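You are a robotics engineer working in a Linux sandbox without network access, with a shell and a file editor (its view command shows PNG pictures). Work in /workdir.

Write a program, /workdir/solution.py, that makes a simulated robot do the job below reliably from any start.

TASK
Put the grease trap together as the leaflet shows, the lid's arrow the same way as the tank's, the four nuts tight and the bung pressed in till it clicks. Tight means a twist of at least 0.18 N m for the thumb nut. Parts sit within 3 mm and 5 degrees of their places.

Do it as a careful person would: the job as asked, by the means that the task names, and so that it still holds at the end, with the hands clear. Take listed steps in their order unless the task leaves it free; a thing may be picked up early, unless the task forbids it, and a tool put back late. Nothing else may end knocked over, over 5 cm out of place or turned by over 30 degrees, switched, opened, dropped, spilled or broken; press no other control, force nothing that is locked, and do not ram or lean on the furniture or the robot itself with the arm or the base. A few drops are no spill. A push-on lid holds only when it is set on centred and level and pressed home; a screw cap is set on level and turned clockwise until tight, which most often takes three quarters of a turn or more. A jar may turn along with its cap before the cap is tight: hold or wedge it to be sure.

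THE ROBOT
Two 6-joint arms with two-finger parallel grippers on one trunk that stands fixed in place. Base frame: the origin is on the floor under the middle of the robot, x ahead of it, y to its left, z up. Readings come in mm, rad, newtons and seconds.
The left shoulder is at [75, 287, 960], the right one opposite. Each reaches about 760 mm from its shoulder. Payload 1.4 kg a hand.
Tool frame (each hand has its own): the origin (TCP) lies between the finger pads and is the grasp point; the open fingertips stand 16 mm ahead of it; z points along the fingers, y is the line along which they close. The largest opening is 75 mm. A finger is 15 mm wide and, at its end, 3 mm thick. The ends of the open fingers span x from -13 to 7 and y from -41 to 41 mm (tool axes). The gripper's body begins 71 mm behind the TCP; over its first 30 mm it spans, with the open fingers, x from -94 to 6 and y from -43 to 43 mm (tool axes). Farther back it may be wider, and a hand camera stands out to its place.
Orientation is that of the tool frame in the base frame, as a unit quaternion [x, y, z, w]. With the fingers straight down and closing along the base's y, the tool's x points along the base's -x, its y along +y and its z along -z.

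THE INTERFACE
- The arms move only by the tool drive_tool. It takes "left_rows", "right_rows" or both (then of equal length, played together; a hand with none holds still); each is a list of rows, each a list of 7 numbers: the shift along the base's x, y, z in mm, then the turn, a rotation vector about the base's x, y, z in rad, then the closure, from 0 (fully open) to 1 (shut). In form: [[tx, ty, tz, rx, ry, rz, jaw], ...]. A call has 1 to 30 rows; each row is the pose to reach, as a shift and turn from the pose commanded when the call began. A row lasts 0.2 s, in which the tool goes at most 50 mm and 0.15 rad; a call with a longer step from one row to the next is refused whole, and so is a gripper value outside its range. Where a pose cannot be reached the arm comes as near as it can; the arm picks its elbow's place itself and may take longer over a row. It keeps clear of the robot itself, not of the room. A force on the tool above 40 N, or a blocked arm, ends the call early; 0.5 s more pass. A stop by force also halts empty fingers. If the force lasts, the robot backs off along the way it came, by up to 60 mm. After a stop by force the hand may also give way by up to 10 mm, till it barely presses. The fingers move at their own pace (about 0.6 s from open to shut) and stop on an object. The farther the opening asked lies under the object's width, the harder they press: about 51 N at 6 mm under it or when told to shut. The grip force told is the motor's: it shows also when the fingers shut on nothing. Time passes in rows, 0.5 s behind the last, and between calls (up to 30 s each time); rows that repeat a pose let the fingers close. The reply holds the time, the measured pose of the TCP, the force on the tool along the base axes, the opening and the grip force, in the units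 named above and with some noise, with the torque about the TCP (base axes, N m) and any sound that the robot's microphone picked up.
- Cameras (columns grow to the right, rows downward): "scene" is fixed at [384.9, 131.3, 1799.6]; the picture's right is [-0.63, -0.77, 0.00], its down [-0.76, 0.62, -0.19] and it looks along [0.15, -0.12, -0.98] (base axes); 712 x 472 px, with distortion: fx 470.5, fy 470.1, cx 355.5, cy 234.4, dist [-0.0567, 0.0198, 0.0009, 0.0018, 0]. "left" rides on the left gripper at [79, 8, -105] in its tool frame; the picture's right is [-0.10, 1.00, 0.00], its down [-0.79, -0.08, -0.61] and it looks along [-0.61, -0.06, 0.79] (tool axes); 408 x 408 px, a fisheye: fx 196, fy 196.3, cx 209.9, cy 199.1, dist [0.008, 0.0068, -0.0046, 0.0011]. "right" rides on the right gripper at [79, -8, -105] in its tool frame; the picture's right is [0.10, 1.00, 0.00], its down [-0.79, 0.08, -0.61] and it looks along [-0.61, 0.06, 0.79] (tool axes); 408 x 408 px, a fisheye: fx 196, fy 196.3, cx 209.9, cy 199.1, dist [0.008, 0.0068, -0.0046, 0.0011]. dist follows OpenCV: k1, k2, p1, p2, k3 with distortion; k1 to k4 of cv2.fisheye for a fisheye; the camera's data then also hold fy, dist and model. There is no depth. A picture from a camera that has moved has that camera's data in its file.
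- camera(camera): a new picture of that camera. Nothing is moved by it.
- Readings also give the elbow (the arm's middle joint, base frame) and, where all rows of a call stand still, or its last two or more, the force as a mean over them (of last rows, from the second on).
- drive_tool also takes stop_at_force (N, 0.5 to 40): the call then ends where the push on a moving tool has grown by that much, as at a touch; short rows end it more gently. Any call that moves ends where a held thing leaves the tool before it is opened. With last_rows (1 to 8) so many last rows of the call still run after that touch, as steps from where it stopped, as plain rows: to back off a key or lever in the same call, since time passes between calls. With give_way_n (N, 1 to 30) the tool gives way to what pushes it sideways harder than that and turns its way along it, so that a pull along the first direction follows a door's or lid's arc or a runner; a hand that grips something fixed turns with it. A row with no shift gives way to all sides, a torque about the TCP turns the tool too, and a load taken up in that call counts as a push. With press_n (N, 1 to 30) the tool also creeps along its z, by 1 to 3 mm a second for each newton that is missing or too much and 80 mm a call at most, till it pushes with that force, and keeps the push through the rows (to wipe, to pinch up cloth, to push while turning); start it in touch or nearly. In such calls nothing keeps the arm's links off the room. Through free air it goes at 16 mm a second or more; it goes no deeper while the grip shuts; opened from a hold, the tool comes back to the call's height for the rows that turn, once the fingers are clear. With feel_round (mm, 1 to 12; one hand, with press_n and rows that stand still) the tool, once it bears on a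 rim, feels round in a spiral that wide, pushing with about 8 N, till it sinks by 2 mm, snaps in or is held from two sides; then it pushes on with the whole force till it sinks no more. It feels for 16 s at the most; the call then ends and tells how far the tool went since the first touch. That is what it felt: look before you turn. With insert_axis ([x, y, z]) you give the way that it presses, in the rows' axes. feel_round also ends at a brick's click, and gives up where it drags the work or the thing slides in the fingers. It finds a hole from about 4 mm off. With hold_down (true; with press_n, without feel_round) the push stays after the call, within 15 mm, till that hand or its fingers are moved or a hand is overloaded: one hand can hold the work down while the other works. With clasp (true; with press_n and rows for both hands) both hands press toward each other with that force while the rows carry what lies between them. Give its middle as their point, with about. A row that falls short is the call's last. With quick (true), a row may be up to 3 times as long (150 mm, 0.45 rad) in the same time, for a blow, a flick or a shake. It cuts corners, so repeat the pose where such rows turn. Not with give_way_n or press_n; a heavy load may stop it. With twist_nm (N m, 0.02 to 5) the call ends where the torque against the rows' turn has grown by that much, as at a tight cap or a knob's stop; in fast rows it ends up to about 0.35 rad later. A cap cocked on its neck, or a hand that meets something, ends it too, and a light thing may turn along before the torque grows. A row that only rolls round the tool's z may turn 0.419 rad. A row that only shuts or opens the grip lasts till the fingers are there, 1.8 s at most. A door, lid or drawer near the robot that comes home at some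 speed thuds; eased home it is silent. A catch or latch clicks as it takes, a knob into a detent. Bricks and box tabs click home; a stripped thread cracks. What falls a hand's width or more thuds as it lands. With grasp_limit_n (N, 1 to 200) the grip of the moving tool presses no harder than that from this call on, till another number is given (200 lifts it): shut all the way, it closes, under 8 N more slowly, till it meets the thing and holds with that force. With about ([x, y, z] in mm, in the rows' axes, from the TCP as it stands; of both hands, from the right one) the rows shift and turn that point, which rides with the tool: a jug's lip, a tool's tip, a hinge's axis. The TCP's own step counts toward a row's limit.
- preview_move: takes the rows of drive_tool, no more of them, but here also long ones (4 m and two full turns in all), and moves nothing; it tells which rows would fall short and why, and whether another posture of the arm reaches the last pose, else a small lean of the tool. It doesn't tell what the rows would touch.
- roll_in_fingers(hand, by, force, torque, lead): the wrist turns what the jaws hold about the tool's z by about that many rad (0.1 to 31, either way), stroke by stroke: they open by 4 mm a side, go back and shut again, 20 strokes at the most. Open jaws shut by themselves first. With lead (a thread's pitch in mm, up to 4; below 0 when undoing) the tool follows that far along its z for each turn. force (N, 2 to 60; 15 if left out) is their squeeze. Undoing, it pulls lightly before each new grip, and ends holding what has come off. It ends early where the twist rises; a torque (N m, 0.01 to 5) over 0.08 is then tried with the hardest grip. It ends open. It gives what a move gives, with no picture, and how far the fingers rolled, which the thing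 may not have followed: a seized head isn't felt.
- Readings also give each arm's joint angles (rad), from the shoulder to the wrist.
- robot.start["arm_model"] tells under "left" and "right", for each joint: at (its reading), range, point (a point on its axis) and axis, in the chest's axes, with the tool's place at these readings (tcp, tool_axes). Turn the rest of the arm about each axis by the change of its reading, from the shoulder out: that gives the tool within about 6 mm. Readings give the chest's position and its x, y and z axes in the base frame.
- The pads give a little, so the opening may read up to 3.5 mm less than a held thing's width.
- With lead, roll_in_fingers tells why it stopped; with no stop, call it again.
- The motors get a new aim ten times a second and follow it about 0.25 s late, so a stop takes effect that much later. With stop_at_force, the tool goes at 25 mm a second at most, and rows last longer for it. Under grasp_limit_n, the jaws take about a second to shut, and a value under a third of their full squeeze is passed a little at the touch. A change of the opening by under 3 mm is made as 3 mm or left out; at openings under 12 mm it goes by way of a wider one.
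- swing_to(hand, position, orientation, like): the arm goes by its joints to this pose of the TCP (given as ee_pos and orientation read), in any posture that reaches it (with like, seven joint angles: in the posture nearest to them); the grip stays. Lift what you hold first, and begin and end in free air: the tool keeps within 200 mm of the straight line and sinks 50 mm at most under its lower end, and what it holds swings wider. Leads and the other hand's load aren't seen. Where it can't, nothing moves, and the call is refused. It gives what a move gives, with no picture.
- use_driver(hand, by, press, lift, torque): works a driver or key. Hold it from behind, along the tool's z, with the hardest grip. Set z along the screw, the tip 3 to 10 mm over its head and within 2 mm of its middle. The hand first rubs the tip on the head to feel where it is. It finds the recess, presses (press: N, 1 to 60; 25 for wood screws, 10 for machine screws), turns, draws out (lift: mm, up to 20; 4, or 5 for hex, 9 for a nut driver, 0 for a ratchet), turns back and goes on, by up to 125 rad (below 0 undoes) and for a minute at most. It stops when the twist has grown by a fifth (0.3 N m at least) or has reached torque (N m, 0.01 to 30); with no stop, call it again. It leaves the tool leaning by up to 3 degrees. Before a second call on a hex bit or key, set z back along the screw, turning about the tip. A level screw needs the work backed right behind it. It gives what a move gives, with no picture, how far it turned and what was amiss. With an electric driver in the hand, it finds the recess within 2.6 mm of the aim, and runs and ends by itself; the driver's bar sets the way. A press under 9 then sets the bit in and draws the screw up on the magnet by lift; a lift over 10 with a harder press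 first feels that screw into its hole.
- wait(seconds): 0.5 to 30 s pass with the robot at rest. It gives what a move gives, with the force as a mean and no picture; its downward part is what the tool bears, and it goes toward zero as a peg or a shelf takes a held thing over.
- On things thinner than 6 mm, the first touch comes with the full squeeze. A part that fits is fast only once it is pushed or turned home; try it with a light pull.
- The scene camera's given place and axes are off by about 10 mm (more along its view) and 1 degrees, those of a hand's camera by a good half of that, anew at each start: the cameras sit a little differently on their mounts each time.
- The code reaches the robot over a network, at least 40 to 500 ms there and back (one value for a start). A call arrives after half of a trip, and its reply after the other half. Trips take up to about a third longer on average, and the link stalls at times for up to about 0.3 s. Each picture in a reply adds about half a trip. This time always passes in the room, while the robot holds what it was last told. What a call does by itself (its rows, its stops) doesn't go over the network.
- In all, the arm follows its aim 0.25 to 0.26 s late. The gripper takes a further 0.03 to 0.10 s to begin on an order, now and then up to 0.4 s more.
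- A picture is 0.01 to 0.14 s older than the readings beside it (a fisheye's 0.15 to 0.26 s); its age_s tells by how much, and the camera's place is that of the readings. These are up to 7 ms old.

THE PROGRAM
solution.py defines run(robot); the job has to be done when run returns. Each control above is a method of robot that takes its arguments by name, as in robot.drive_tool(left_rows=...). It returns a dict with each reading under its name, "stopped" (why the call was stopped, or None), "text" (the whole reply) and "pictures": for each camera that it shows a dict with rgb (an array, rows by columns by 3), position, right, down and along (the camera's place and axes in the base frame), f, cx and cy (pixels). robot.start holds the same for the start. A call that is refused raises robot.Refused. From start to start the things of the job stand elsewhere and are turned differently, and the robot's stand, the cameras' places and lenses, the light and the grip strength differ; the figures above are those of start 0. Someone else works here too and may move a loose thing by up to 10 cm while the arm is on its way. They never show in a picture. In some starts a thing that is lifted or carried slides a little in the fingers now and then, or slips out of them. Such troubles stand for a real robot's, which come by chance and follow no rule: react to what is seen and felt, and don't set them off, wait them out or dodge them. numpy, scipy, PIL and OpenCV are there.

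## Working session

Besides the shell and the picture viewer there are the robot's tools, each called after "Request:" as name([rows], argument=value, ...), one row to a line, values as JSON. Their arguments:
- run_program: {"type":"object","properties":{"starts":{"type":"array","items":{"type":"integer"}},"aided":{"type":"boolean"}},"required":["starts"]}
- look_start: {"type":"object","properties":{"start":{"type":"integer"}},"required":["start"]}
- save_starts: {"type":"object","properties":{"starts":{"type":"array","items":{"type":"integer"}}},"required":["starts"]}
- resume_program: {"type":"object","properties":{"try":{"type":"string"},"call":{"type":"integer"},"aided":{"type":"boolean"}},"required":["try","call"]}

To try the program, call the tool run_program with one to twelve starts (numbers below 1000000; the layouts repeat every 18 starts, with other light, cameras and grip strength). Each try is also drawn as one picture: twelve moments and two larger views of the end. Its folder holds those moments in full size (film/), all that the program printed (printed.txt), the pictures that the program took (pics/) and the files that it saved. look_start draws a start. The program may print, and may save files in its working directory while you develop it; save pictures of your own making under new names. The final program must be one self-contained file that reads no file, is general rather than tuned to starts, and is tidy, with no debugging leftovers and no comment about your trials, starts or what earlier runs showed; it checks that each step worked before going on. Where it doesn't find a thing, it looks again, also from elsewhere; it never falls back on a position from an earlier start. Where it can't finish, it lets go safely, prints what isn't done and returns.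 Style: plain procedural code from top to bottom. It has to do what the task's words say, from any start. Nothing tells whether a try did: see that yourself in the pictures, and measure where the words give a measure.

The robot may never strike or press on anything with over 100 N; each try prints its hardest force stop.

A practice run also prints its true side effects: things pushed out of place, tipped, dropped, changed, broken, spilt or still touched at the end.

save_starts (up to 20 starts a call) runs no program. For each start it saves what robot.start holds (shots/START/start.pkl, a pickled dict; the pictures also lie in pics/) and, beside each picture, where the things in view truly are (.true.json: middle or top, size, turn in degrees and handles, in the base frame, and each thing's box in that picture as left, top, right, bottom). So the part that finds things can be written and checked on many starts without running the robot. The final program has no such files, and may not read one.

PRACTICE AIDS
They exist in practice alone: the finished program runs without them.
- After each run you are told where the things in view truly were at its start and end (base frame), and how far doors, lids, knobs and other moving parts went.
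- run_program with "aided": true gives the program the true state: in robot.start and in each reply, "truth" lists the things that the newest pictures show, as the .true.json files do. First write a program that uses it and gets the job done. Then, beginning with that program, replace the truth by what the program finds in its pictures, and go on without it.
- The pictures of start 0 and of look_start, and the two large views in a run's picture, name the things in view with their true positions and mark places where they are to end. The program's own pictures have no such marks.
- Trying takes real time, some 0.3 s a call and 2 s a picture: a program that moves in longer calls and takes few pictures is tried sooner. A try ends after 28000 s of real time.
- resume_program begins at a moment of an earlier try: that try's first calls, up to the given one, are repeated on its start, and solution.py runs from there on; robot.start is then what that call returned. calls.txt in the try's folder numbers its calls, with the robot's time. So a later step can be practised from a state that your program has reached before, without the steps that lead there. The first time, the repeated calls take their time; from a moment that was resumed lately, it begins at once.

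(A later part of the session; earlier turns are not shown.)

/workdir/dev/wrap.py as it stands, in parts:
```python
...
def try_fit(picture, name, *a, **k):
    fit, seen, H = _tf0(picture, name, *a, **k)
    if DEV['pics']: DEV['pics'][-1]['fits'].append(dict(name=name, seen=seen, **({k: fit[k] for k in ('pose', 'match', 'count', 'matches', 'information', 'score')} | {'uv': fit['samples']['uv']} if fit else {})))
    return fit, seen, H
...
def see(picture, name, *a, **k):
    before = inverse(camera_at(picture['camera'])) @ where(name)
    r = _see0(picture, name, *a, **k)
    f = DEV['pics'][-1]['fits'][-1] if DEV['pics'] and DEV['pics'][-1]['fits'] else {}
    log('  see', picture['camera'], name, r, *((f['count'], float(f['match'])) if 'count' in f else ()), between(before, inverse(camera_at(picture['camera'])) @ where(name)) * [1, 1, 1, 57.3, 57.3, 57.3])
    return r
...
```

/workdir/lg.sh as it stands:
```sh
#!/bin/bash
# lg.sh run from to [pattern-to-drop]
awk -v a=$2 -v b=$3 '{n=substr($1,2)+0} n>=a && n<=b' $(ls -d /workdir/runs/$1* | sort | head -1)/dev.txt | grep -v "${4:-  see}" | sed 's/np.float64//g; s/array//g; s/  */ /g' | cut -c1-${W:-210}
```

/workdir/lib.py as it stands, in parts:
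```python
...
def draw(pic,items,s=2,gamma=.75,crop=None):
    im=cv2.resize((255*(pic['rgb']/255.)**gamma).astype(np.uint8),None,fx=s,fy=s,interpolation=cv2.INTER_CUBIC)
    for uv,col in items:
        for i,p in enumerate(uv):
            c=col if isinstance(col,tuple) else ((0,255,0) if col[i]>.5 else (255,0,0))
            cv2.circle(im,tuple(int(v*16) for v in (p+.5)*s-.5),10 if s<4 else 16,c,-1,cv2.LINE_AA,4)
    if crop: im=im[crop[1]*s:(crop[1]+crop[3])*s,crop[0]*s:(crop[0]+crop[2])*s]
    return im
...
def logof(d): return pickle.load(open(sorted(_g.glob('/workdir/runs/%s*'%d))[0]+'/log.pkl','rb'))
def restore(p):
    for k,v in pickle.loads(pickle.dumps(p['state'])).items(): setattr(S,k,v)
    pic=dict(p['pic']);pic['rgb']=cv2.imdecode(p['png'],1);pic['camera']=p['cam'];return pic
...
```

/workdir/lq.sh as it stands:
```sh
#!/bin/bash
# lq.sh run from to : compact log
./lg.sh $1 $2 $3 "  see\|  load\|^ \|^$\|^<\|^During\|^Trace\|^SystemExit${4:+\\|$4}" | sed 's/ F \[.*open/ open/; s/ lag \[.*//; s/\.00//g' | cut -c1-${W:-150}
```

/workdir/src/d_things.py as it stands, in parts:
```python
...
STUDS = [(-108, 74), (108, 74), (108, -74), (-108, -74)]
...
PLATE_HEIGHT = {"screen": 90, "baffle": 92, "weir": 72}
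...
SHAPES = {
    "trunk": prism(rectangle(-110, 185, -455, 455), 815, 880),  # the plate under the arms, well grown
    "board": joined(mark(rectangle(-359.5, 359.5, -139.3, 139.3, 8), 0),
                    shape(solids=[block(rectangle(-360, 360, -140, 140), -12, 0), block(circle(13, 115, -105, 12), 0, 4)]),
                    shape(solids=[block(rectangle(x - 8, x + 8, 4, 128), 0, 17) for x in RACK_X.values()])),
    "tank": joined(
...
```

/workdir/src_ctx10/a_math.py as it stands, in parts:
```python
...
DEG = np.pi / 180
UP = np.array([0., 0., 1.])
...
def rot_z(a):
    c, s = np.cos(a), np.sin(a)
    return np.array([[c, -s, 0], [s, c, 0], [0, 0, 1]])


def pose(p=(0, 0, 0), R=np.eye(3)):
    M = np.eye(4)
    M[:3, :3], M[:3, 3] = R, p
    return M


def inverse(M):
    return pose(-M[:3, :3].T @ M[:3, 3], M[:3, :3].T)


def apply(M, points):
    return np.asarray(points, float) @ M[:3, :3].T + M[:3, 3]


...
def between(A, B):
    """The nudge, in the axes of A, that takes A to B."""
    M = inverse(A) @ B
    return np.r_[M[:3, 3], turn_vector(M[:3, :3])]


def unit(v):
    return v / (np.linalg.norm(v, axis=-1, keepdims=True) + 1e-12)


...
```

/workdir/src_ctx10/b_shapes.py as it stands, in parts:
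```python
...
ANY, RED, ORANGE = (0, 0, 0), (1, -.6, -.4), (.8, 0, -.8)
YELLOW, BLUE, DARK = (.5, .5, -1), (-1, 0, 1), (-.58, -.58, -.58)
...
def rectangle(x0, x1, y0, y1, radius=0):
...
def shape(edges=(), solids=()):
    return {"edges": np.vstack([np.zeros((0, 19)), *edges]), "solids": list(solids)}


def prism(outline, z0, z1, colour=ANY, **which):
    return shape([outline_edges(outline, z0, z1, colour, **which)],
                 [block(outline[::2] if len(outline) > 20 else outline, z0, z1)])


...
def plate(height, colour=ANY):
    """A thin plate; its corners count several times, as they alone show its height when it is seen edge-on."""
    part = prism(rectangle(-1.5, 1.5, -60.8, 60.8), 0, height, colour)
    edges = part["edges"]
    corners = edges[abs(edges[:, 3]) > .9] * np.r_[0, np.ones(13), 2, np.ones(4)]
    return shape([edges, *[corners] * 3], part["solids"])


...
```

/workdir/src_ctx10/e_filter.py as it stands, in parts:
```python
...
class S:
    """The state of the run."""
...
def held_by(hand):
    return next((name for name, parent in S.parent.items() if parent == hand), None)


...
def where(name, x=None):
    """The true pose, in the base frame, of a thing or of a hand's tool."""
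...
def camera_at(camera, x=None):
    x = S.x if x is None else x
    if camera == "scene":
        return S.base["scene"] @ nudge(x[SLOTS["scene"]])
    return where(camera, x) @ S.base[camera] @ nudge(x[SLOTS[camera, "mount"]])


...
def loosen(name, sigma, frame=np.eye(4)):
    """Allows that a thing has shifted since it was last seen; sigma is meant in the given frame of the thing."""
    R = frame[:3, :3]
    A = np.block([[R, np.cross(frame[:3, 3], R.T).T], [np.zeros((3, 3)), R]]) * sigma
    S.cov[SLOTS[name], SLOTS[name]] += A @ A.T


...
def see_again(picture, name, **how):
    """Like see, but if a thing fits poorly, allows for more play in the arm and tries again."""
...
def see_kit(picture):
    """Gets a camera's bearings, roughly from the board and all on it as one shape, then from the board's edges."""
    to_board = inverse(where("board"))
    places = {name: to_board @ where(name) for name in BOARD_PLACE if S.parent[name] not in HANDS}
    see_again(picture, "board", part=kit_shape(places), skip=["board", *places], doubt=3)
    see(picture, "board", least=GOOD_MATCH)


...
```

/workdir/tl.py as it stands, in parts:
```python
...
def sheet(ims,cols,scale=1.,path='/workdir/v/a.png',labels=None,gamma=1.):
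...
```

View /workdir/v/a.png

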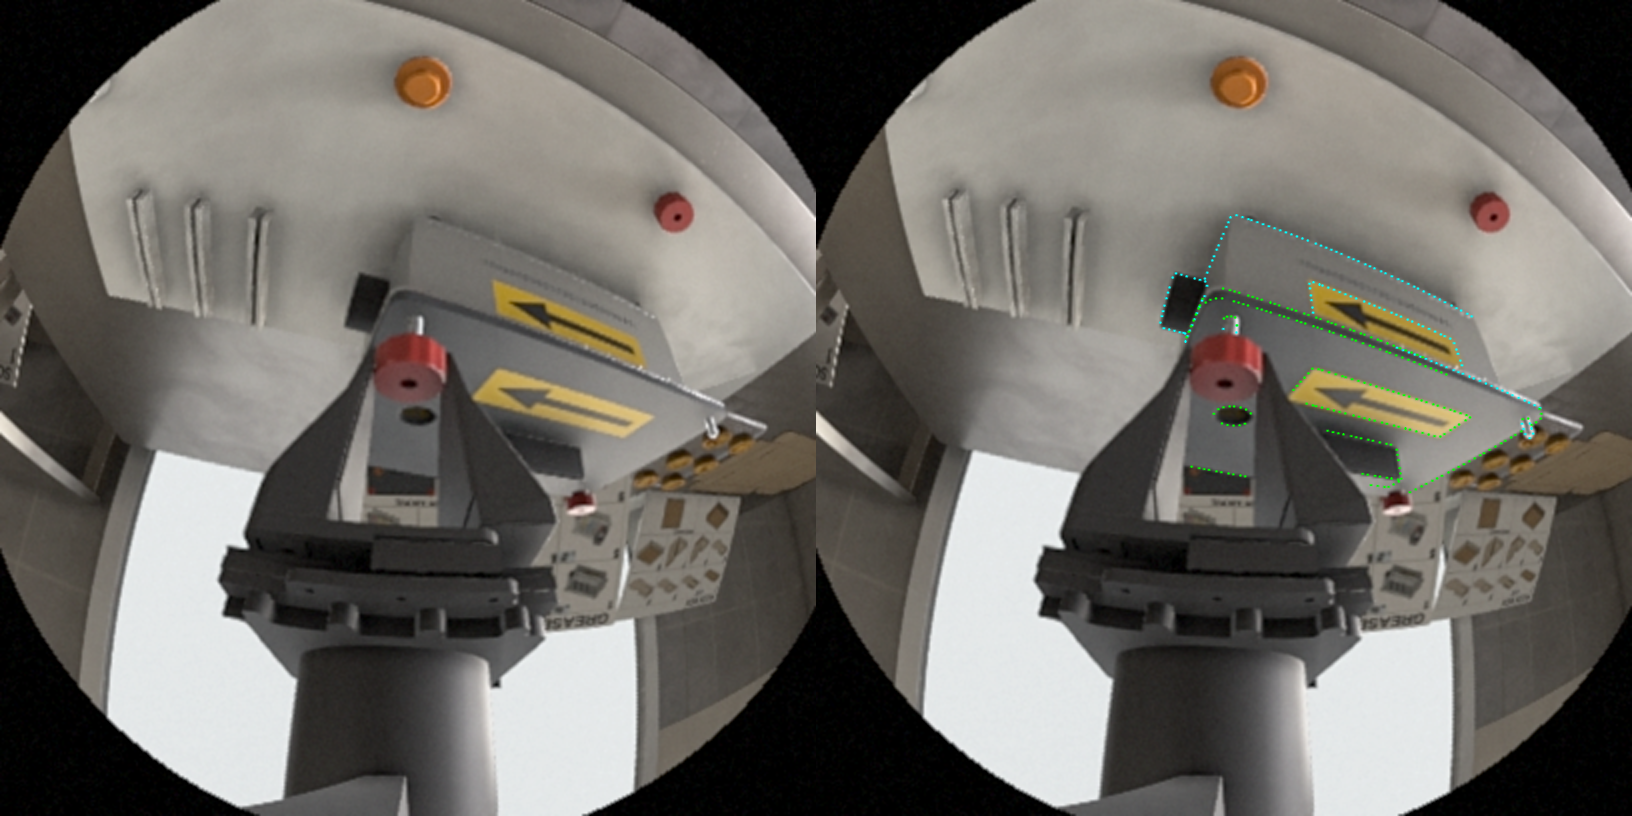

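```bash
cd /workdir && cat > s54.py <<'E'
from lib import *
import sys,re,glob
from multiprocessing import Pool
np.set_printoptions(precision=1,suppress=True,linewidth=200)
def job(d):
    run=d[5:];txt=open(d+'/dev.txt').read();out=[]
    ev=[(int(n),float(l),float(a)) for n,l,a in re.findall(r'\[(\d+)\] on stud (\S+) (\S+)',txt)]
    if not ev: return []
    L=logof(run);P={p['n']:p for p in L['pics']}
    for n,l,a in ev:
        if not(a<-3.5 and l<5) and not (run=='042_start109' and n in(638,662)): continue
        p=P[n];pic=restore(p);hand=p['cam'];name=held_by(hand)
        loosen("tank", (.4, .4, 0, 0, 0, .1 * DEG));see_again(pic,'tank');see(pic,'lid')
        b=apply(inverse(where('tank')),where(name)[:3,3]);stud=min(STUDS,key=lambda s:np.linalg.norm(b[:2]-s));e=np.r_[b[:2]-stud,0]
        eye=apply(inverse(where('tank')),camera_at(hand)[:3,3]);fw=unit((b-eye)*(1,1,0));sd=np.cross(UP,fw)
        T=[t for t in p['truth'] if 'nut' in t['name']];c=where(name)[:3,3];t=min(T,key=lambda t:np.linalg.norm(np.array(t['centre'])-c))
        steps=[]
        for m in sorted([m for m in P if m<=n and P[m]['state']['parent'][name]==hand and P[m]['state']['base'][name].tobytes()==p['state']['base'][name].tobytes() and P[m]['cam']==hand])[-5:]:
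            pic=restore(P[m]);loosen(name,(4,4,4,.01,.01,0));f,seen,H=try_fit(pic,name)
            if f: steps.append(inverse(where('tank'))[:3,:3]@where(name)[:3,:3]@between(seen,f['pose'])[:3])
        s=np.mean(steps,0);sp=np.std(steps,0)
        out.append((run,n,hand,e@fw,e@sd,b[2]-(t['centre'][2]-761),t['centre'][2]-761,s@fw,s@sd,s[2],np.linalg.norm(sp)))
    return out
if __name__=='__main__':
    R=sum(Pool(2).map(job,sorted(sum((glob.glob('runs/%s*'%a) for a in sys.argv[1:]),[]))),[]);pickle.dump(R,open('s54.pkl','wb'))
    for r in R: print(r[0],r[1],r[2],'err fw %.1f side %.1f z %.1f (z %d) | step fw %.1f side %.1f z %.1f sd %.1f'%r[3:])
    A=np.array([r[3:] for r in R]);print(A.mean(0),A.std(0),np.corrcoef(A[:,0],A[:,4])[0,1],np.corrcoef(A[:,1],A[:,5])[0,1],(A[:,0]+A[:,4]).std(),(A[:,0]+A[:,4]).mean())
E
python3 s54.py 039 042
```

```text
039_start112 291 left err fw -0.8 side 0.7 z -0.5 (z 125) | step fw 0.7 side -0.1 z -1.2 sd 0.4
039_start112 426 left err fw -1.7 side -0.3 z 0.5 (z 125) | step fw 0.1 side 0.3 z 0.2 sd 1.0
039_start112 538 left err fw -0.5 side -0.4 z -0.9 (z 127) | step fw -0.4 side 0.0 z 0.3 sd 0.2
039_start113 353 left err fw 0.2 side -0.2 z -0.1 (z 125) | step fw 1.4 side 0.9 z -0.1 sd 0.7
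039_start113 583 right err fw -0.1 side 0.4 z 0.9 (z 125) | step fw 0.9 side 0.1 z -0.1 sd 0.7
039_start113 822 right err fw 0.3 side 0.5 z -0.5 (z 125) | step fw 0.2 side 0.1 z 0.0 sd 0.7
039_start119 321 left err fw -0.1 side 0.3 z 0.1 (z 125) | step fw 0.7 side -0.1 z -0.4 sd 1.0
039_start119 415 right err fw 0.3 side 0.5 z 0.4 (z 125) | step fw -0.4 side 0.2 z 0.2 sd 1.0
039_start119 519 right err fw 1.1 side 0.1 z -0.8 (z 125) | step fw -0.9 side 0.2 z 1.2 sd 1.6
039_start119 636 left err fw 0.3 side 0.3 z -1.1 (z 125) | step fw -0.9 side -0.2 z 1.2 sd 0.3
039_start122 316 left err fw -0.2 side 0.1 z 0.9 (z 125) | step fw -0.3 side 0.1 z 0.2 sd 0.4
039_start122 428 left err fw 0.9 side -0.2 z 0.7 (z 125) | step fw 0.1 side 0.1 z 0.1 sd 0.2
039_start122 553 left err fw -0.7 side -0.1 z 0.7 (z 125) | step fw 0.2 side 0.3 z 0.3 sd 0.4
039_start122 672 left err fw -0.5 side -0.8 z 0.9 (z 125) | step fw -0.7 side -0.0 z 1.0 sd 0.9
039_start125 351 left err fw 0.2 side -0.4 z -2.5 (z 125) | step fw -0.8 side -0.0 z 1.2 sd 0.4
039_start125 491 left err fw -0.9 side -1.2 z 0.2 (z 125) | step fw 0.6 side 0.3 z -0.1 sd 1.2
042_start108 382 right err fw -1.2 side -0.1 z 1.0 (z 125) | step fw 4.5 side 0.2 z -0.7 sd 1.5
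042_start108 657 right err fw 1.6 side 0.1 z 0.7 (z 125) | step fw -0.4 side 0.1 z 0.3 sd 0.3
042_start108 802 right err fw 1.5 side 0.4 z -1.2 (z 125) | step fw -0.9 side 0.2 z 0.7 sd 0.1
042_start108 932 left err fw 0.0 side 0.5 z 0.3 (z 125) | step fw -1.2 side 0.0 z 0.4 sd 0.4
042_start109 285 left err fw 0.4 side -0.5 z -0.2 (z 125) | step fw -0.1 side 0.0 z -0.3 sd 0.4
042_start109 406 left err fw 1.0 side 0.2 z 1.3 (z 125) | step fw -0.6 side 0.5 z 0.2 sd 0.7
042_start109 511 left err fw 1.8 side -0.4 z -0.7 (z 125) | step fw -0.7 side -0.1 z 0.1 sd 0.5
042_start109 638 left err fw 0.0 side -0.0 z -0.5 (z 130) | step fw -0.4 side -0.1 z 0.1 sd 0.2
042_start109 662 left err fw 1.9 side 1.7 z -1.6 (z 131) | step fw -0.5 side -0.1 z 0.2 sd 0.2
042_start109 696 left err fw 1.0 side 1.0 z -0.8 (z 129) | step fw -0.9 side -0.0 z 0.8 sd 0.1
042_start110 247 left err fw 0.2 side 0.1 z 0.8 (z 125) | step fw 0.7 side -0.1 z -1.0 sd 0.7
042_start110 370 left err fw 0.6 side -0.6 z 0.8 (z 125) | step fw -0.6 side 0.0 z 0.3 sd 0.4
042_start110 472 left err fw -0.2 side -1.2 z 0.3 (z 125) | step fw 0.2 side -0.1 z -0.7 sd 0.6
042_start110 593 left err fw -0.3 side 0.3 z -0.6 (z 129) | step fw -0.4 side 0.0 z 0.4 sd 0.1
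042_start111 287 left err fw -0.4 side 0.6 z 1.0 (z 125) | step fw -0.2 side -0.1 z 0.3 sd 0.2
042_start111 398 left err fw 1.1 side -0.5 z 0.7 (z 125) | step fw -1.1 side -0.1 z 0.3 sd 0.3
042_start111 538 left err fw 0.7 side -0.6 z -0.6 (z 125) | step fw 0.2 side -0.0 z -0.6 sd 0.2
042_start111 666 left err fw -0.2 side 0.3 z -0.6 (z 126) | step fw -0.5 side -0.0 z 0.4 sd 0.3
042_start114 289 left err fw 0.5 side -0.2 z 0.1 (z 125) | step fw 0.5 side 0.1 z -0.1 sd 0.5
042_start114 511 right err fw 1.5 side 0.6 z 0.4 (z 125) | step fw 0.6 side 0.1 z -0.0 sd 0.6
042_start114 690 right err fw 1.5 side 0.8 z -1.4 (z 125) | step fw -1.2 side 0.2 z 1.1 sd 0.2
042_start114 819 left err fw 1.4 side 0.3 z 0.0 (z 126) | step fw -3.3 side 0.1 z 1.4 sd 0.2
042_start117 328 left err fw 0.6 side -0.0 z 0.2 (z 125) | step fw -0.3 side 0.2 z 0.2 sd 0.3
042_start117 513 right err fw 1.7 side 0.2 z -0.5 (z 129) | step fw -0.2 side 0.3 z 0.1 sd 0.2
042_start117 775 right err fw 1.9 side 0.1 z -1.7 (z 129) | step fw -1.6 side 0.1 z 1.3 sd 0.3
042_start117 899 left err fw -0.1 side 0.2 z 0.1 (z 125) | step fw -0.7 side 0.1 z 0.6 sd 0.3
[  0.4   0.1  -0.1 125.7  -0.2   0.1   0.2   0.5] [0.9 0.6 0.9 1.6 1.1 0.2 0.6 0.4] -0.4915183137030694 -0.09609849228523386 1.0029381121369954 0.179621347613273
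```

```bash
cd /workdir && for a in "109 688 712" "110 586 612" "117 505 530" "117 768 790" "111 500 540"; do set -- $a; echo "# $1"; W=130 ./lq.sh 042_start$1 $2 $3 "plan\|closing\|stroke" | grep -v "holds\|turned" | head -16; done
```

```text
# 109
[688] truth nut 1 [-109.7 -76.2 155. ] yaw -75 tilt 0 | belief [-109.8 -74.6 154.3] yaw 0.2 tilt 0.4
[690] truth nut 1 [-109. -75.5 136. ] yaw -75 tilt 0 | belief [-109.4 -73.8 134.8] yaw 0.0 tilt 0.4
[694] truth nut 1 [-106.9 -76.1 140. ] yaw -75 tilt 1 | belief [-107.7 -74.1 138.5] yaw 0.3 tilt 0.7
[696] truth nut 1 [-107.6 -74. 129. ] yaw -75 tilt 1 | belief [-108.3 -72.8 128.3] yaw 0.2 tilt 0.6
[696] on stud 1.35 -3.68 open 26.20 grip 51.80
[699] truth nut 1 [-108.3 -74.7 125. ] yaw -75 tilt 0 | belief [-108.8 -74.3 126.7] yaw 0.0 tilt 0.1
[699] left True [0.9 1.7 0.1]
[699] == nut placed 3 t=1084 real=723
[701] crept 1.88
[703] crept 1.66
[708] truth nut 1 [-108.3 -74.7 125. ] yaw -75 tilt 0 | belief [-108.4 -73.9 125.5] yaw 0.0 tilt 0.4
[712] truth nut 1 [-108.3 -74.7 125. ] yaw 146 tilt 0 | belief [-108.3 -73.8 124.9] yaw -0.0 tilt 0.4
# 110
[586] truth nut 1 [-108.7 -74.6 135. ] yaw 60 tilt 0 | belief [-108.7 -75. 135. ] yaw 0.2 tilt 0.4
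[589] truth nut 1 [-108.6 -73.2 138. ] yaw 59 tilt 1 | belief [-108.2 -73.6 137.7] yaw 0.0 tilt 0.5
[591] truth nut 1 [-108.6 -73.2 129. ] yaw 59 tilt 1 | belief [-108.6 -73.6 128.8] yaw -0.2 tilt 0.6
[591] on stud 0.85 -3.23 open 27 grip 49.70
[593] truth nut 1 [-108.6 -73.2 129. ] yaw 59 tilt 0 | belief [-108.4 -74. 128.4] yaw -0.1 tilt 0.5
[593] on stud 0.40 -3.57 open 27 grip 50.20
[596] truth nut 1 [-108.6 -73.2 125. ] yaw 59 tilt 0 | belief [-109. -74.5 126.8] yaw -0.0 tilt 0.2
[596] left True [1.1 1.8 0.2]
[596] == nut placed 3 t=1069 real=656
[601] truth nut 1 [-108.6 -73.2 125. ] yaw 59 tilt 0 | belief [-108.6 -74.2 125.6] yaw 0.0 tilt 0.4
[604] truth nut 1 [-108.6 -73.2 125. ] yaw -81 tilt 0 | belief [-108.7 -74.1 125. ] yaw 0.0 tilt 0.5
[607] truth nut 1 [-108.6 -73.2 124. ] yaw 140 tilt 0 | belief [-108.7 -74. 124.5] yaw 0.0 tilt 0.5
[610] truth nut 1 [-108.6 -73.2 124. ] yaw 1 tilt 0 | belief [-108.7 -73.9 124. ] yaw 0.0 tilt 0.6
# 117
[505] truth nut 3 [109.5 69.8 137. ] yaw -16 tilt 0 | belief [108.3 72.8 135.5] yaw -0.1 tilt 0.1
[509] truth nut 3 [112.4 72. 132. ] yaw -16 tilt 0 | belief [111.1 74.7 131.1] yaw -0.4 tilt 0.2
[509] on stud 3.22 -0.91 open 26.70 grip 51.10
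[511] truth nut 3 [111.4 70.9 132. ] yaw -16 tilt 0 | belief [110. 73.6 131.5] yaw -0.4 tilt 0.1
[511] on stud 1.99 -0.54 open 26.70 grip 51.40
[513] truth nut 3 [108.3 72.8 129. ] yaw -15 tilt 0 | belief [107.3 75.6 128.5] yaw -0.0 tilt 0.4
[513] on stud 1.77 -3.51 open 26.70 grip 51.10
[516] truth nut 3 [108.3 72.8 125. ] yaw -15 tilt 0 | belief [108.1 73.6 125.5] yaw -0.0 tilt 0.3
[516] left True [0.4 0.5 0.3]
[516] == nut placed 1 t=702 real=514
[523] truth nut 3 [108.3 72.8 125. ] yaw -15 tilt 0 | belief [108. 73.9 125.3] yaw -0.0 tilt 0.5
[528] truth nut 3 [108.3 72.8 125. ] yaw -75 tilt 0 | belief [107.9 73.9 125.2] yaw 0.0 tilt 0.6
# 117
[769] truth nut 1 [111.3 -79.3 151. ] yaw -61 tilt 1 | belief [110.7 -75.9 149.3] yaw -0.3 tilt 0.8
[771] truth nut 1 [110.3 -79.3 136. ] yaw -60 tilt 0 | belief [109.7 -76.4 134.5] yaw -0.1 tilt 0.3
[773] truth nut 1 [108.2 -77.4 136. ] yaw -61 tilt 1 | belief [107.8 -74. 134.9] yaw -0.4 tilt 0.4
[775] truth nut 1 [107.1 -75.5 129. ] yaw -60 tilt 1 | belief [107.6 -72.3 127.3] yaw 0.1 tilt 0.5
[775] on stud 1.86 -4.71 open 26 grip 50.60
[778] truth nut 1 [107. -74.5 125. ] yaw -60 tilt 0 | belief [107.7 -74.4 126.4] yaw -0.0 tilt 0.3
[778] left True [0.5 1.4 0.3]
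[778] == nut placed 2 t=1044 real=745
[785] truth nut 1 [107. -74.5 125. ] yaw -61 tilt 0 | belief [108. -73.9 125.4] yaw -0.0 tilt 0.4
[790] truth nut 1 [107. -74.5 125. ] yaw 159 tilt 0 | belief [108. -73.9 124.8] yaw -0.1 tilt 0.4
# 111
[500] truth nut 2 [107.8 -71.9 134. ] yaw 46 tilt 1 | belief [107.2 -75.7 136.3] yaw 0.4 tilt 0.7
[503] truth nut 2 [109.1 -70.3 132. ] yaw 45 tilt 2 | belief [107.5 -74.1 134.9] yaw -0.3 tilt 0.6
[505] truth nut 2 [109.1 -70.3 132. ] yaw 45 tilt 2 | belief [107.7 -74.4 135.2] yaw 0.1 tilt 0.4
[505] on stud 0.43 3.21 open 26.80 grip 57.20
[507] truth nut 2 [109.7 -69.5 132. ] yaw 45 tilt 2 | belief [107.9 -73.8 135.6] yaw 0.2 tilt 0.2
[507] on stud 0.19 3.57 open 26.80 grip 58.10
[509] truth nut 2 [109.7 -69.5 132. ] yaw 45 tilt 2 | belief [108.6 -74.1 135.4] yaw 0.2 tilt 0.2
[509] on stud 0.61 3.44 open 26.80 grip 58
[511] truth nut 2 [109.7 -69.5 132. ] yaw 45 tilt 2 | belief [109.1 -74.6 135.8] yaw 0.1 tilt 0.4
[511] on stud 1.31 3.81 open 26.80 grip 57.60
[513] truth nut 2 [110.3 -68.7 132. ] yaw 45 tilt 2 | belief [108.8 -73.4 135.4] yaw 0.3 tilt 0.7
[513] on stud 1.14 3.45 open 26.80 grip 57.30
[513] TROUBLE near right nut the nut does not find its stud
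[513] == trouble near right nut t=814 real=539
[517] truth nut 2 [108.4 -71.1 154. ] yaw 45 tilt 2 | belief [108.9 -71.9 154.5] yaw -0.2 tilt 1.0
[519] truth nut 2 [107.3 -74. 134. ] yaw 45 tilt 0 | belief [107.3 -75.1 134. ] yaw -0.2 tilt 0.2
```

```bash
cd /workdir && W=150 ./lq.sh 042_start108 55 135 "closing" | head -70
```

```text
[55] closed in [ 0.9 0.1 0.3 0. 0.3 -0.1]
[55] == round screen t=94 real=90
[56] shut open 2.50 grip 51.30
[57] lifted 0 21.64 [ 3.3 1.2 3. 0. 0.6 -0.1] open 2.50 grip 51
[59] truth screen [292.5 -53.7 13. ] yaw -19 tilt 1 | belief [295.1 -47.6 29.8] yaw -17.4 tilt 0.9
[59] == took screen t=100 real=94
[62] SLID [ 0.2 0.2 -7. -0.2 0.2 -0.1]
[62] holds 6.81 9.23 9.34
[62] truth screen [-35.4 -7.5 130. ] yaw -1 tilt 9 | belief [-34.2 -4.6 140.7] yaw 0.1 tilt 9.2
[64] truth screen [-35.2 -6.6 117. ] yaw -1 tilt 10 | belief [-34.6 -4.1 127.6] yaw 0.2 tilt 9.5
[67] truth screen [-35.2 -6.6 118. ] yaw -1 tilt 10 | belief [-34.7 -3.7 129.1] yaw 0.1 tilt 9.8
[67] trace [ 0.2 -55.9 119.4 0.1 63.9 140.1] F [ 3.4 2.2 -0.8]
[68] trace [ 0.7 -55.9 107.2 0.6 63.8 128.7] F [ 0.1 0.1 -0.7]
[69] trace [ 1.9 -54.2 99.1 2.2 65.6 120.4] F [ 0.9 0.9 -1.5]
[70] trace [ -0.2 -55.1 98.6 -0.8 65.8 111.3] F [-1.1 -1.3 0. ]
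[71] trace [ 1.2 -55.7 92.7 0.5 65.6 100.6] F [ 2.5 2.1 -1.4]
[72] trace [ 0.3 -57. 87.1 -0.5 64.5 89.3] F [-0.1 -0.1 0.8]
[73] truth screen [-34.8 -1.5 77. ] yaw 0 tilt 1 | belief [-34.4 3.1 87.6] yaw 0.3 tilt 1.0
[73] in slot [ 1.1 -56.1 68.6 0.5 63.9 70.6] open 2.50 grip 51.10
[75] truth screen [-35.2 0.7 18. ] yaw 0 tilt 1 | belief [-34.5 5.7 28.2] yaw 0.5 tilt 1.7
[75] down 0 0 [ 7.1 10.3 0. ] open 2.50 grip 50.70
[77] truth screen [-35.2 0.7 18. ] yaw 0 tilt 0 | belief [-33.8 6.6 28.2] yaw 0.4 tilt 2.0
[77] down 0 2 [ 8.3 10.3 0. ] open 2.50 grip 51.20
[79] truth screen [-35.2 0.7 19. ] yaw 0 tilt 1 | belief [-34. 6.5 28.1] yaw 0.6 tilt 2.5
[79] down 0 3 [ 8.6 10.2 0. ] open 2.50 grip 50.70
[81] truth screen [-34.9 1.7 18. ] yaw 0 tilt 0 | belief [-34. 7.7 27. ] yaw 0.5 tilt 2.9
[81] down 0 4 [10.1 9.1 0.1] open 2.50 grip 51.30
[83] truth screen [-34.9 1.7 18. ] yaw 0 tilt 0 | belief [-34. 8. 26.1] yaw 0.5 tilt 3.2
[83] down 0 5 [10.6 8.2 0.1] open 2.50 grip 51
[83] TROUBLE screen the screen does not slide down its slot
[83] == trouble screen t=150 real=130
[84] holds 6.81 9.24 9.35
[87] truth screen [-34.8 -8.8 140. ] yaw -1 tilt 7 | belief [-34.3 -3.1 148.7] yaw -0.1 tilt 9.7
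[89] truth screen [-35. -9.7 119. ] yaw -1 tilt 7 | belief [-34.4 -4.2 128.3] yaw 0.0 tilt 9.7
[91] truth screen [-35.7 -8.5 121. ] yaw -1 tilt 7 | belief [-34.6 -2.7 129.9] yaw -0.1 tilt 10.0
[91] trace [ 0.2 -54.8 120. 0.5 65. 141.1] F [-1. -0.5 -2.1]
[92] trace [ 0.9 -51.6 107.4 1.9 67.8 130.5] F [-0.3 -0.7 -0.9]
[93] trace [ 1.7 -50.5 100.4 2.2 69. 122.9] F [-2.7 -3.4 -2.8]
[94] trace [ -0.1 -51.9 97.5 -0.5 68.9 110.7] F [-3. -2.6 -2.5]
[95] trace [ 0.9 -52.9 94.2 0.1 68.3 103.2] F [ 2.4 -0.3 -0.4]
[96] trace [ 1.4 -53.2 87.6 0.8 68.3 91.1] F [-0.2 0.2 0.6]
[97] truth screen [-35.4 -0.2 82. ] yaw 0 tilt 1 | belief [-34. 6.7 89.7] yaw 0.2 tilt 1.7
[97] in slot [ 1.3 -52. 69.9 0.8 68. 73.5] open 2.30 grip 50.80
[99] truth screen [-35.2 0.7 19. ] yaw 0 tilt 1 | belief [-34.4 7.3 26.6] yaw 0.3 tilt 2.1
[99] down 0 0 [9. 8.6 0. ] open 2.30 grip 50.90
[101] truth screen [-35.2 0.7 18. ] yaw 0 tilt 1 | belief [-34.2 7. 26.5] yaw 0.5 tilt 2.7
[101] down 0 2 [9.2 8.6 0. ] open 2.50 grip 50.90
[103] truth screen [-35.2 0.7 19. ] yaw 0 tilt 1 | belief [-33.6 7.3 26.3] yaw 0.5 tilt 3.1
[103] down 0 3 [9.9 8.4 0.1] open 2.50 grip 51.10
[105] truth screen [-34.2 0.4 18. ] yaw 0 tilt 0 | belief [-33.9 8.1 25.6] yaw 0.6 tilt 3.3
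[105] down 0 4 [10.7 7.6 0.1] open 2.50 grip 50.90
[107] truth screen [-33.9 1.4 18. ] yaw 0 tilt 0 | belief [-33.7 8.6 24.7] yaw 0.5 tilt 3.6
[107] down 0 5 [11.5 6.8 0.1] open 2.50 grip 51.20
[107] TROUBLE screen the screen does not slide down its slot
[107] == trouble screen t=199 real=165
[111] truth screen [112.8 -9.4 135. ] yaw -1 tilt 4 | belief [114. -1.1 140.8] yaw 0.0 tilt 0.2
[113] truth screen [113. -8.5 119. ] yaw -1 tilt 4 | belief [114.1 -0.9 125.3] yaw 0.1 tilt 0.2
[116] truth screen [113.5 3.9 113. ] yaw -1 tilt 0 | belief [114.7 11.2 120. ] yaw 0.3 tilt 3.1
[117] truth screen [113.5 3.9 113. ] yaw -1 tilt 0 | belief [114.7 12.5 114. ] yaw -0.0 tilt 0.0
[127] closed in [ 1.2 0.2 0.8 -0.4 -0.3 0. ]
[128] shut open 2.50 grip 50.60
[129] lifted 0 24.24 [ 1.1 0.8 1.4 -0.2 -0.1 -0. ] open 2.50 grip 50.70
[132] truth screen [-36.3 -3.1 146. ] yaw 0 tilt 10 | belief [-35.5 -5.5 146.8] yaw 0.4 tilt 9.5
[134] truth screen [-35.7 -1.2 130. ] yaw 0 tilt 10 | belief [-35.5 -3.4 130.7] yaw 0.1 tilt 10.3
[134] trace [ -0.4 -55.3 120.6 -0.6 64.4 142.2] F [0. 0.3 0.7]
[135] trace [ -0.4 -58. 105.3 -0.9 61.9 126. ] F [ 0. -1. 0.4]
```

```bash
cd /workdir && cat > s55.py <<'E'
from lib import *
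import sys
L=logof(sys.argv[1]);name=sys.argv[2];ims=[]
for p in L['pics']:
    if p['n'] in [int(a) for a in sys.argv[3:]]:
        for part in (SHAPES[name],plate(90)):
            out=[]
            for dz in range(4,-25,-2):
                pic=restore(p);S.base[name]=S.base[name]@pose((0,0,dz));f,seen,H=try_fit(pic,name,part)
                out.append('%d:%.0f'%(dz,f['score']) if f else '-')
            print(p['n'],*out)
        pic=restore(p);f=try_fit(pic,name)[0];ims+=[draw(pic,[],3,crop=(130,20,160,260)),draw(pic,[(f['samples']['uv'],f['matches'])],3,crop=(130,20,160,260))]
sheet(ims[:4],4)
E
python3 s55.py 042_start108 screen 59 62 64 67; grep -h "load screen" runs/042_start108/dev.txt | head -6 | cut -c1-200
```

```text
59 4:18 2:17 0:18 -2:19 -4:20 -6:22 -8:22 -10:22 -12:22 -14:16 -16:20 -18:25 -20:27 -22:25 -24:20
59 4:20 2:17 0:18 -2:19 -4:20 -6:20 -8:20 -10:23 -12:22 -14:17 -16:20 -18:24 -20:26 -22:25 -24:21
62 4:14 2:14 0:13 -2:10 -4:14 -6:18 -8:18 -10:17 -12:18 -14:16 -16:10 -18:16 -20:13 -22:12 -24:15
62 4:14 2:15 0:12 -2:9 -4:14 -6:18 -8:18 -10:17 -12:19 -14:17 -16:10 -18:11 -20:12 -22:14 -24:14
64 4:16 2:17 0:18 -2:14 -4:17 -6:15 -8:14 -10:14 -12:17 -14:20 -16:17 -18:15 -20:16 -22:11 -24:12
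64 4:16 2:17 0:18 -2:17 -4:16 -6:18 -8:14 -10:14 -12:17 -14:19 -16:17 -18:18 -20:15 -22:11 -24:14
67 4:14 2:15 0:17 -2:17 -4:19 -6:18 -8:17 -10:14 -12:14 -14:19 -16:16 -18:17 -20:14 -22:11 -24:14
67 4:14 2:15 0:17 -2:19 -4:18 -6:17 -8:16 -10:13 -12:15 -14:19 -16:15 -18:19 -20:14 -22:13 -24:14
[59]   load screen (132 0.71 21.5 [ 0.2 -0.3 -0.2 -0.1  0.1  0. ]) (132 0.76 24.0 [  0.2  -0.5 -10.7  -0.2   0.1   0.2])
[59]   load screen (132 0.71 21.5 [ 0.2 -0.3 -0.2 -0.1  0.1  0. ]) (131 0.77 24.6 [  0.2  -0.7 -10.9  -0.3   0.    0.2])
[62]   load screen (135 0.65 12.2 [ 0.3  0.9  0.   0.1 -0.1 -0.1]) (132 0.71 18.0 [ 0.2  0.2 -7.  -0.2  0.2 -0.1])
[62]   load screen (135 0.65 12.2 [ 0.3  0.9  0.   0.1 -0.1 -0.1]) (133 0.72 18.5 [ 0.1  0.4 -7.8 -0.6  0.2 -0.2])
[64]   load screen (132 0.71 17.8 [ 0.1  0.7 -0.2  0.   0.1 -0.1]) (131 0.72 17.9 [ 0.1  0.7 -0.2  0.   0.1 -0.1])
[64]   load screen (132 0.71 17.8 [ 0.1  0.7 -0.2  0.   0.1 -0.1]) (130 0.73 18.7 [-0.1  3.9 -2.4  2.3  0.1 -0.1])
```

View /workdir/v/a.png

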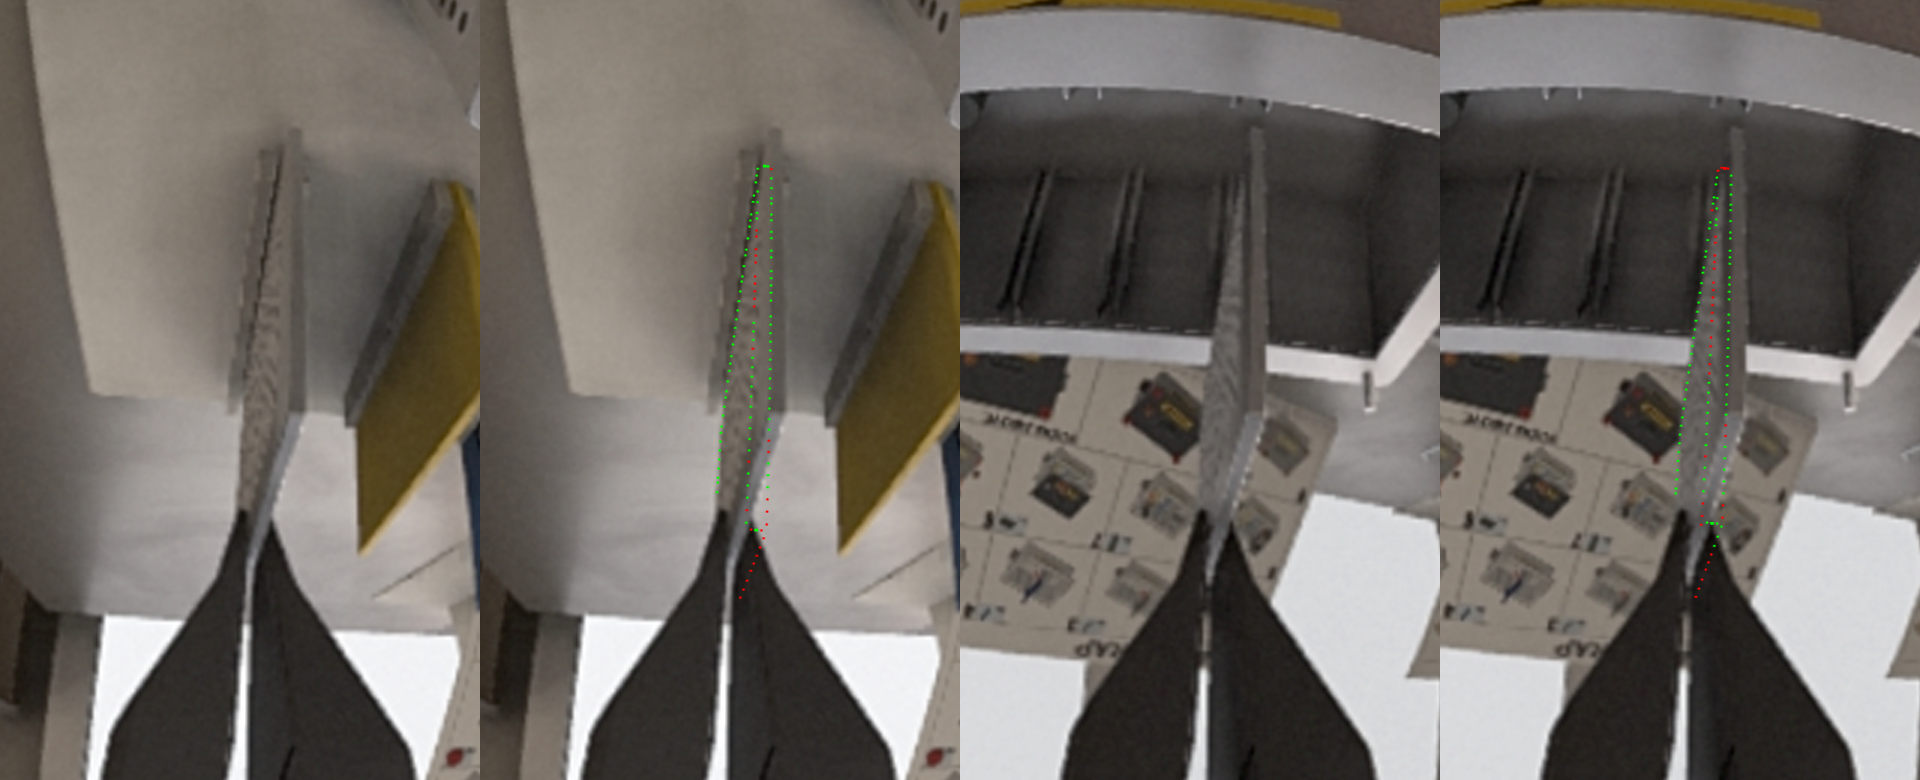

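```bash
cd /workdir && cat > s56.py <<'E'
from lib import *
import sys,glob
from multiprocessing import Pool
np.set_printoptions(precision=1,suppress=True,linewidth=200)
HH = dict(screen=45, baffle=46, weir=36)
def heavy(name,k):
    part = prism(rectangle(-1.5, 1.5, -60.8, 60.8), 0, PLATE_HEIGHT[name], dict(screen=ANY,baffle=BLUE,weir=YELLOW)[name])
    edges = part["edges"]
    corners = edges[abs(edges[:, 3]) > .9] * np.r_[0, np.ones(13), 2, np.ones(4)]
    return shape([edges, *[corners] * k], part["solids"])
V=[((0,0,7,0,0,0),3),((0,2,10,0,0,0),3),((0,2,10,0,0,0),7),((.5,2,10,0,.005,.005),7)]
def job(d):
    run=d[5:];L=logof(run);out=[]
    for p in L['pics']:
        if p['cam']=='scene' or not p['truth']: continue
        name=next((n for n,q in p['state']['parent'].items() if q==p['cam']),None)
        if name not in HH or sum(f['name']==name for f in p['fits'])<2: continue
        pic=restore(p);first=[f['name'] for f in p['fits']][0]
        if first=='board': see_kit(pic);see(pic,name)
        else: loosen("tank", (.4, .4, 0, 0, 0, .1 * DEG));see_again(pic,'tank')
        c=apply(where(name),(0,0,HH[name]))
        T=[t for t in p['truth'] if name in t['name']];K=[t for t in p['truth'] if 'tank' in t['name']]
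        if not T or not K: continue
        W=pose(K[0]['centre'][:2]+[752],rot_z(K[0]['yaw']*DEG))
        err=(inverse(where(name))@where('tank'))[:3,:3]@(apply(inverse(W),T[0]['centre'])-apply(inverse(where('tank')),c))
        before=S.cov.copy();r=[]
        for sig,k in V:
            S.cov=before.copy();part=heavy(name,k);still,seen,_=try_fit(pic,name,part)
            loosen(name,sig);h=try_fit(pic,name,part)[0]
            r.append((h['score']-still['score'],*between(seen,h['pose'])[1:3]) if h and still else (0,0,0))
        out.append((run,p['n'],name,err,np.array(r)))
    return out
if __name__=='__main__':
    R=sum(Pool(2).map(job,sorted(sum((glob.glob('runs/%s*'%a) for a in sys.argv[1:]),[]))),[]);pickle.dump(R,open('s56.pkl','wb'));print(len(R))
    for run,n,name,err,r in R:
        if err[2]<-4 or ((r[:,0]>3)&(r[:,2]<-1.5)).any(): print(run[4:],n,name,err[1:],*r)
E
time python3 s56.py 039 042
```

```text
191
start112 23 screen [-2.6 -2. ] [ 2.8  0.2 -8. ] [ 3.3  0.2 -7.9] [ 4.3  0.1 -7.9] [ 4.4  0.1 -7.9]
start112 29 screen [-2.5 -1.6] [2.5 0.1 1.3] [ 4.  -0.5 -5.1] [ 5.1 -0.6 -5. ] [ 6.3 -0.6 -5.1]
start112 92 weir [-3. -2.] [ 9.4  0.2 -2.9] [ 9.2  0.2 -3. ] [11.4  0.3 -3. ] [12.   0.3 -3. ]
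start113 63 screen [  0.3 -11.5] [ 6.1  0.8 -7.8] [ 7.4  2.4 -9.9] [ 10.2   2.7 -10.1] [ 11.8   2.7 -10.1]
start113 65 screen [ 0.5 -4.7] [ 1.   0.3 -1.5] [ 1.4 -1.7 -7.1] [ 1.6  3.3 -4.6] [ 2.4  3.2 -4.7]
start113 70 screen [ 1.  -4.7] [ 3.   0.3 -4.2] [ 2.2  0.8 -4.8] [2.1 0.8 2.4] [  3.7  -1.  -14. ]
start119 33 screen [0.7 5.7] [0.1 0.  4.6] [ 3.6 -2.1  1.2] [ 7.2  3.1 -1.4] [ 9.8  3.1 -1.9]
start125 30 screen [-4.  -1.1] [ 1.7  0.5 -6.9] [ 2.3  1.8 -7.5] [ 3.   1.9 -7.5] [ 3.   2.  -7.5]
start125 32 screen [-3.8 -1.8] [ 2.4  0.5 -4.3] [ 2.5  2.  -4.9] [ 3.7  2.  -4.9] [ 3.6  2.3 -5. ]
start125 34 screen [-3.3 -1.9] [ 1.9  0.6 -6.6] [ 2.3  2.2 -7.2] [ 2.9  2.2 -7.2] [ 3.   2.4 -7.3]
start125 70 screen [-1.7 -6.6] [ 3.2  0.2 -6.2] [ 2.8  0.8 -8.5] [ 4.   0.7 -8.4] [ 3.5  0.8 -8.7]
start125 147 weir [-3.  -4.7] [-0.3 -0.5 -0.1] [-0.1  0.  -0.6] [ 0.6  0.7 -0.7] [ 1.6  0.1 -0.8]
start125 149 weir [-3.5 -5.4] [ 0.1 -0.6 -0.1] [ 0.2 -0.1 -0.6] [ 0.2 -0.1 -0.6] [-3.  -2.3  0.8]
start125 154 weir [-3.  -4.3] [ 0.5 -0.5 -0.5] [ 0.5  0.1 -1.1] [ 1.1  0.1 -1.1] [ 1.7  0.3 -1.3]
start125 159 weir [-3.1 -4.8] [ 0.2 -1.1 -0.5] [-0.2 -0.5 -1. ] [-0.7 -0.5 -1. ] [ 0.4  0.4 -1. ]
start108 59 screen [ -6.4 -16.9] [  3.   -0.5 -10.7] [  3.6  -0.8 -10.4] [  5.2  -1.1 -10.1] [  6.3  -1.1 -10. ]
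start108 62 screen [ -4.3 -17. ] [ 6.4  0.2 -7. ] [ 7.8  2.  -9.7] [12.6  0.2 -7.1] [10.8  0.3 -7.1]
start108 64 screen [ -4.2 -10.1] [ 0.2  0.7 -0.2] [ 1.   1.8 -1.3] [ 2.   1.7 -1.1] [  5.9  -3.2 -10.8]
start108 67 screen [ -4.7 -10.4] [ 1.1 -0.4 -6.8] [ 1.9 -1.1 -6.1] [ 6.4 -1.2 -6.1] [ 10.4  -2.8 -11.1]
start108 87 screen [-7.  -7.6] [ 1.   0.1 -2.7] [ 3.1 -2.   0.8] [ 5.5 -2.2  0.9] [ 4.8 -2.2  1. ]
start108 89 screen [-7.  -8.2] [ 1.7  0.1 -2.9] [ 3.3 -2.1  0.8] [ 6.7 -2.2  0.9] [ 6.9 -2.3  1. ]
start108 91 screen [-7.2 -7.8] [-0.3  0.5 -0. ] [-0.2  1.5 -0.8] [3.  1.2 7.3] [3.9 1.3 7.3]
start108 111 screen [-8.4 -5.8] [ 1.  -0.5  1.5] [ 2.1 -0.4  0.8] [1.9 0.9 7.3] [ 5.1 -1.5  2.4]
start108 113 screen [-7.5 -6.4] [ 1.  -0.6  7.1] [ 4.  -1.3  7.7] [6.2 3.1 0.5] [7.7 3.  0.5]
start108 163 baffle [-1.1 -7.5] [21.   0.3 -6.8] [15.9  0.7 -7.2] [21.5  0.7 -7.2] [23.5  0.8 -7.3]
start109 34 screen [-1.9 -4.1] [ 0.5  0.4 -2.8] [ 0.8  1.3 -3. ] [ 0.5  1.3 -3. ] [ 1.   1.5 -3.1]
real	2m48.221s
user	5m30.593s
sys	0m1.736s
```

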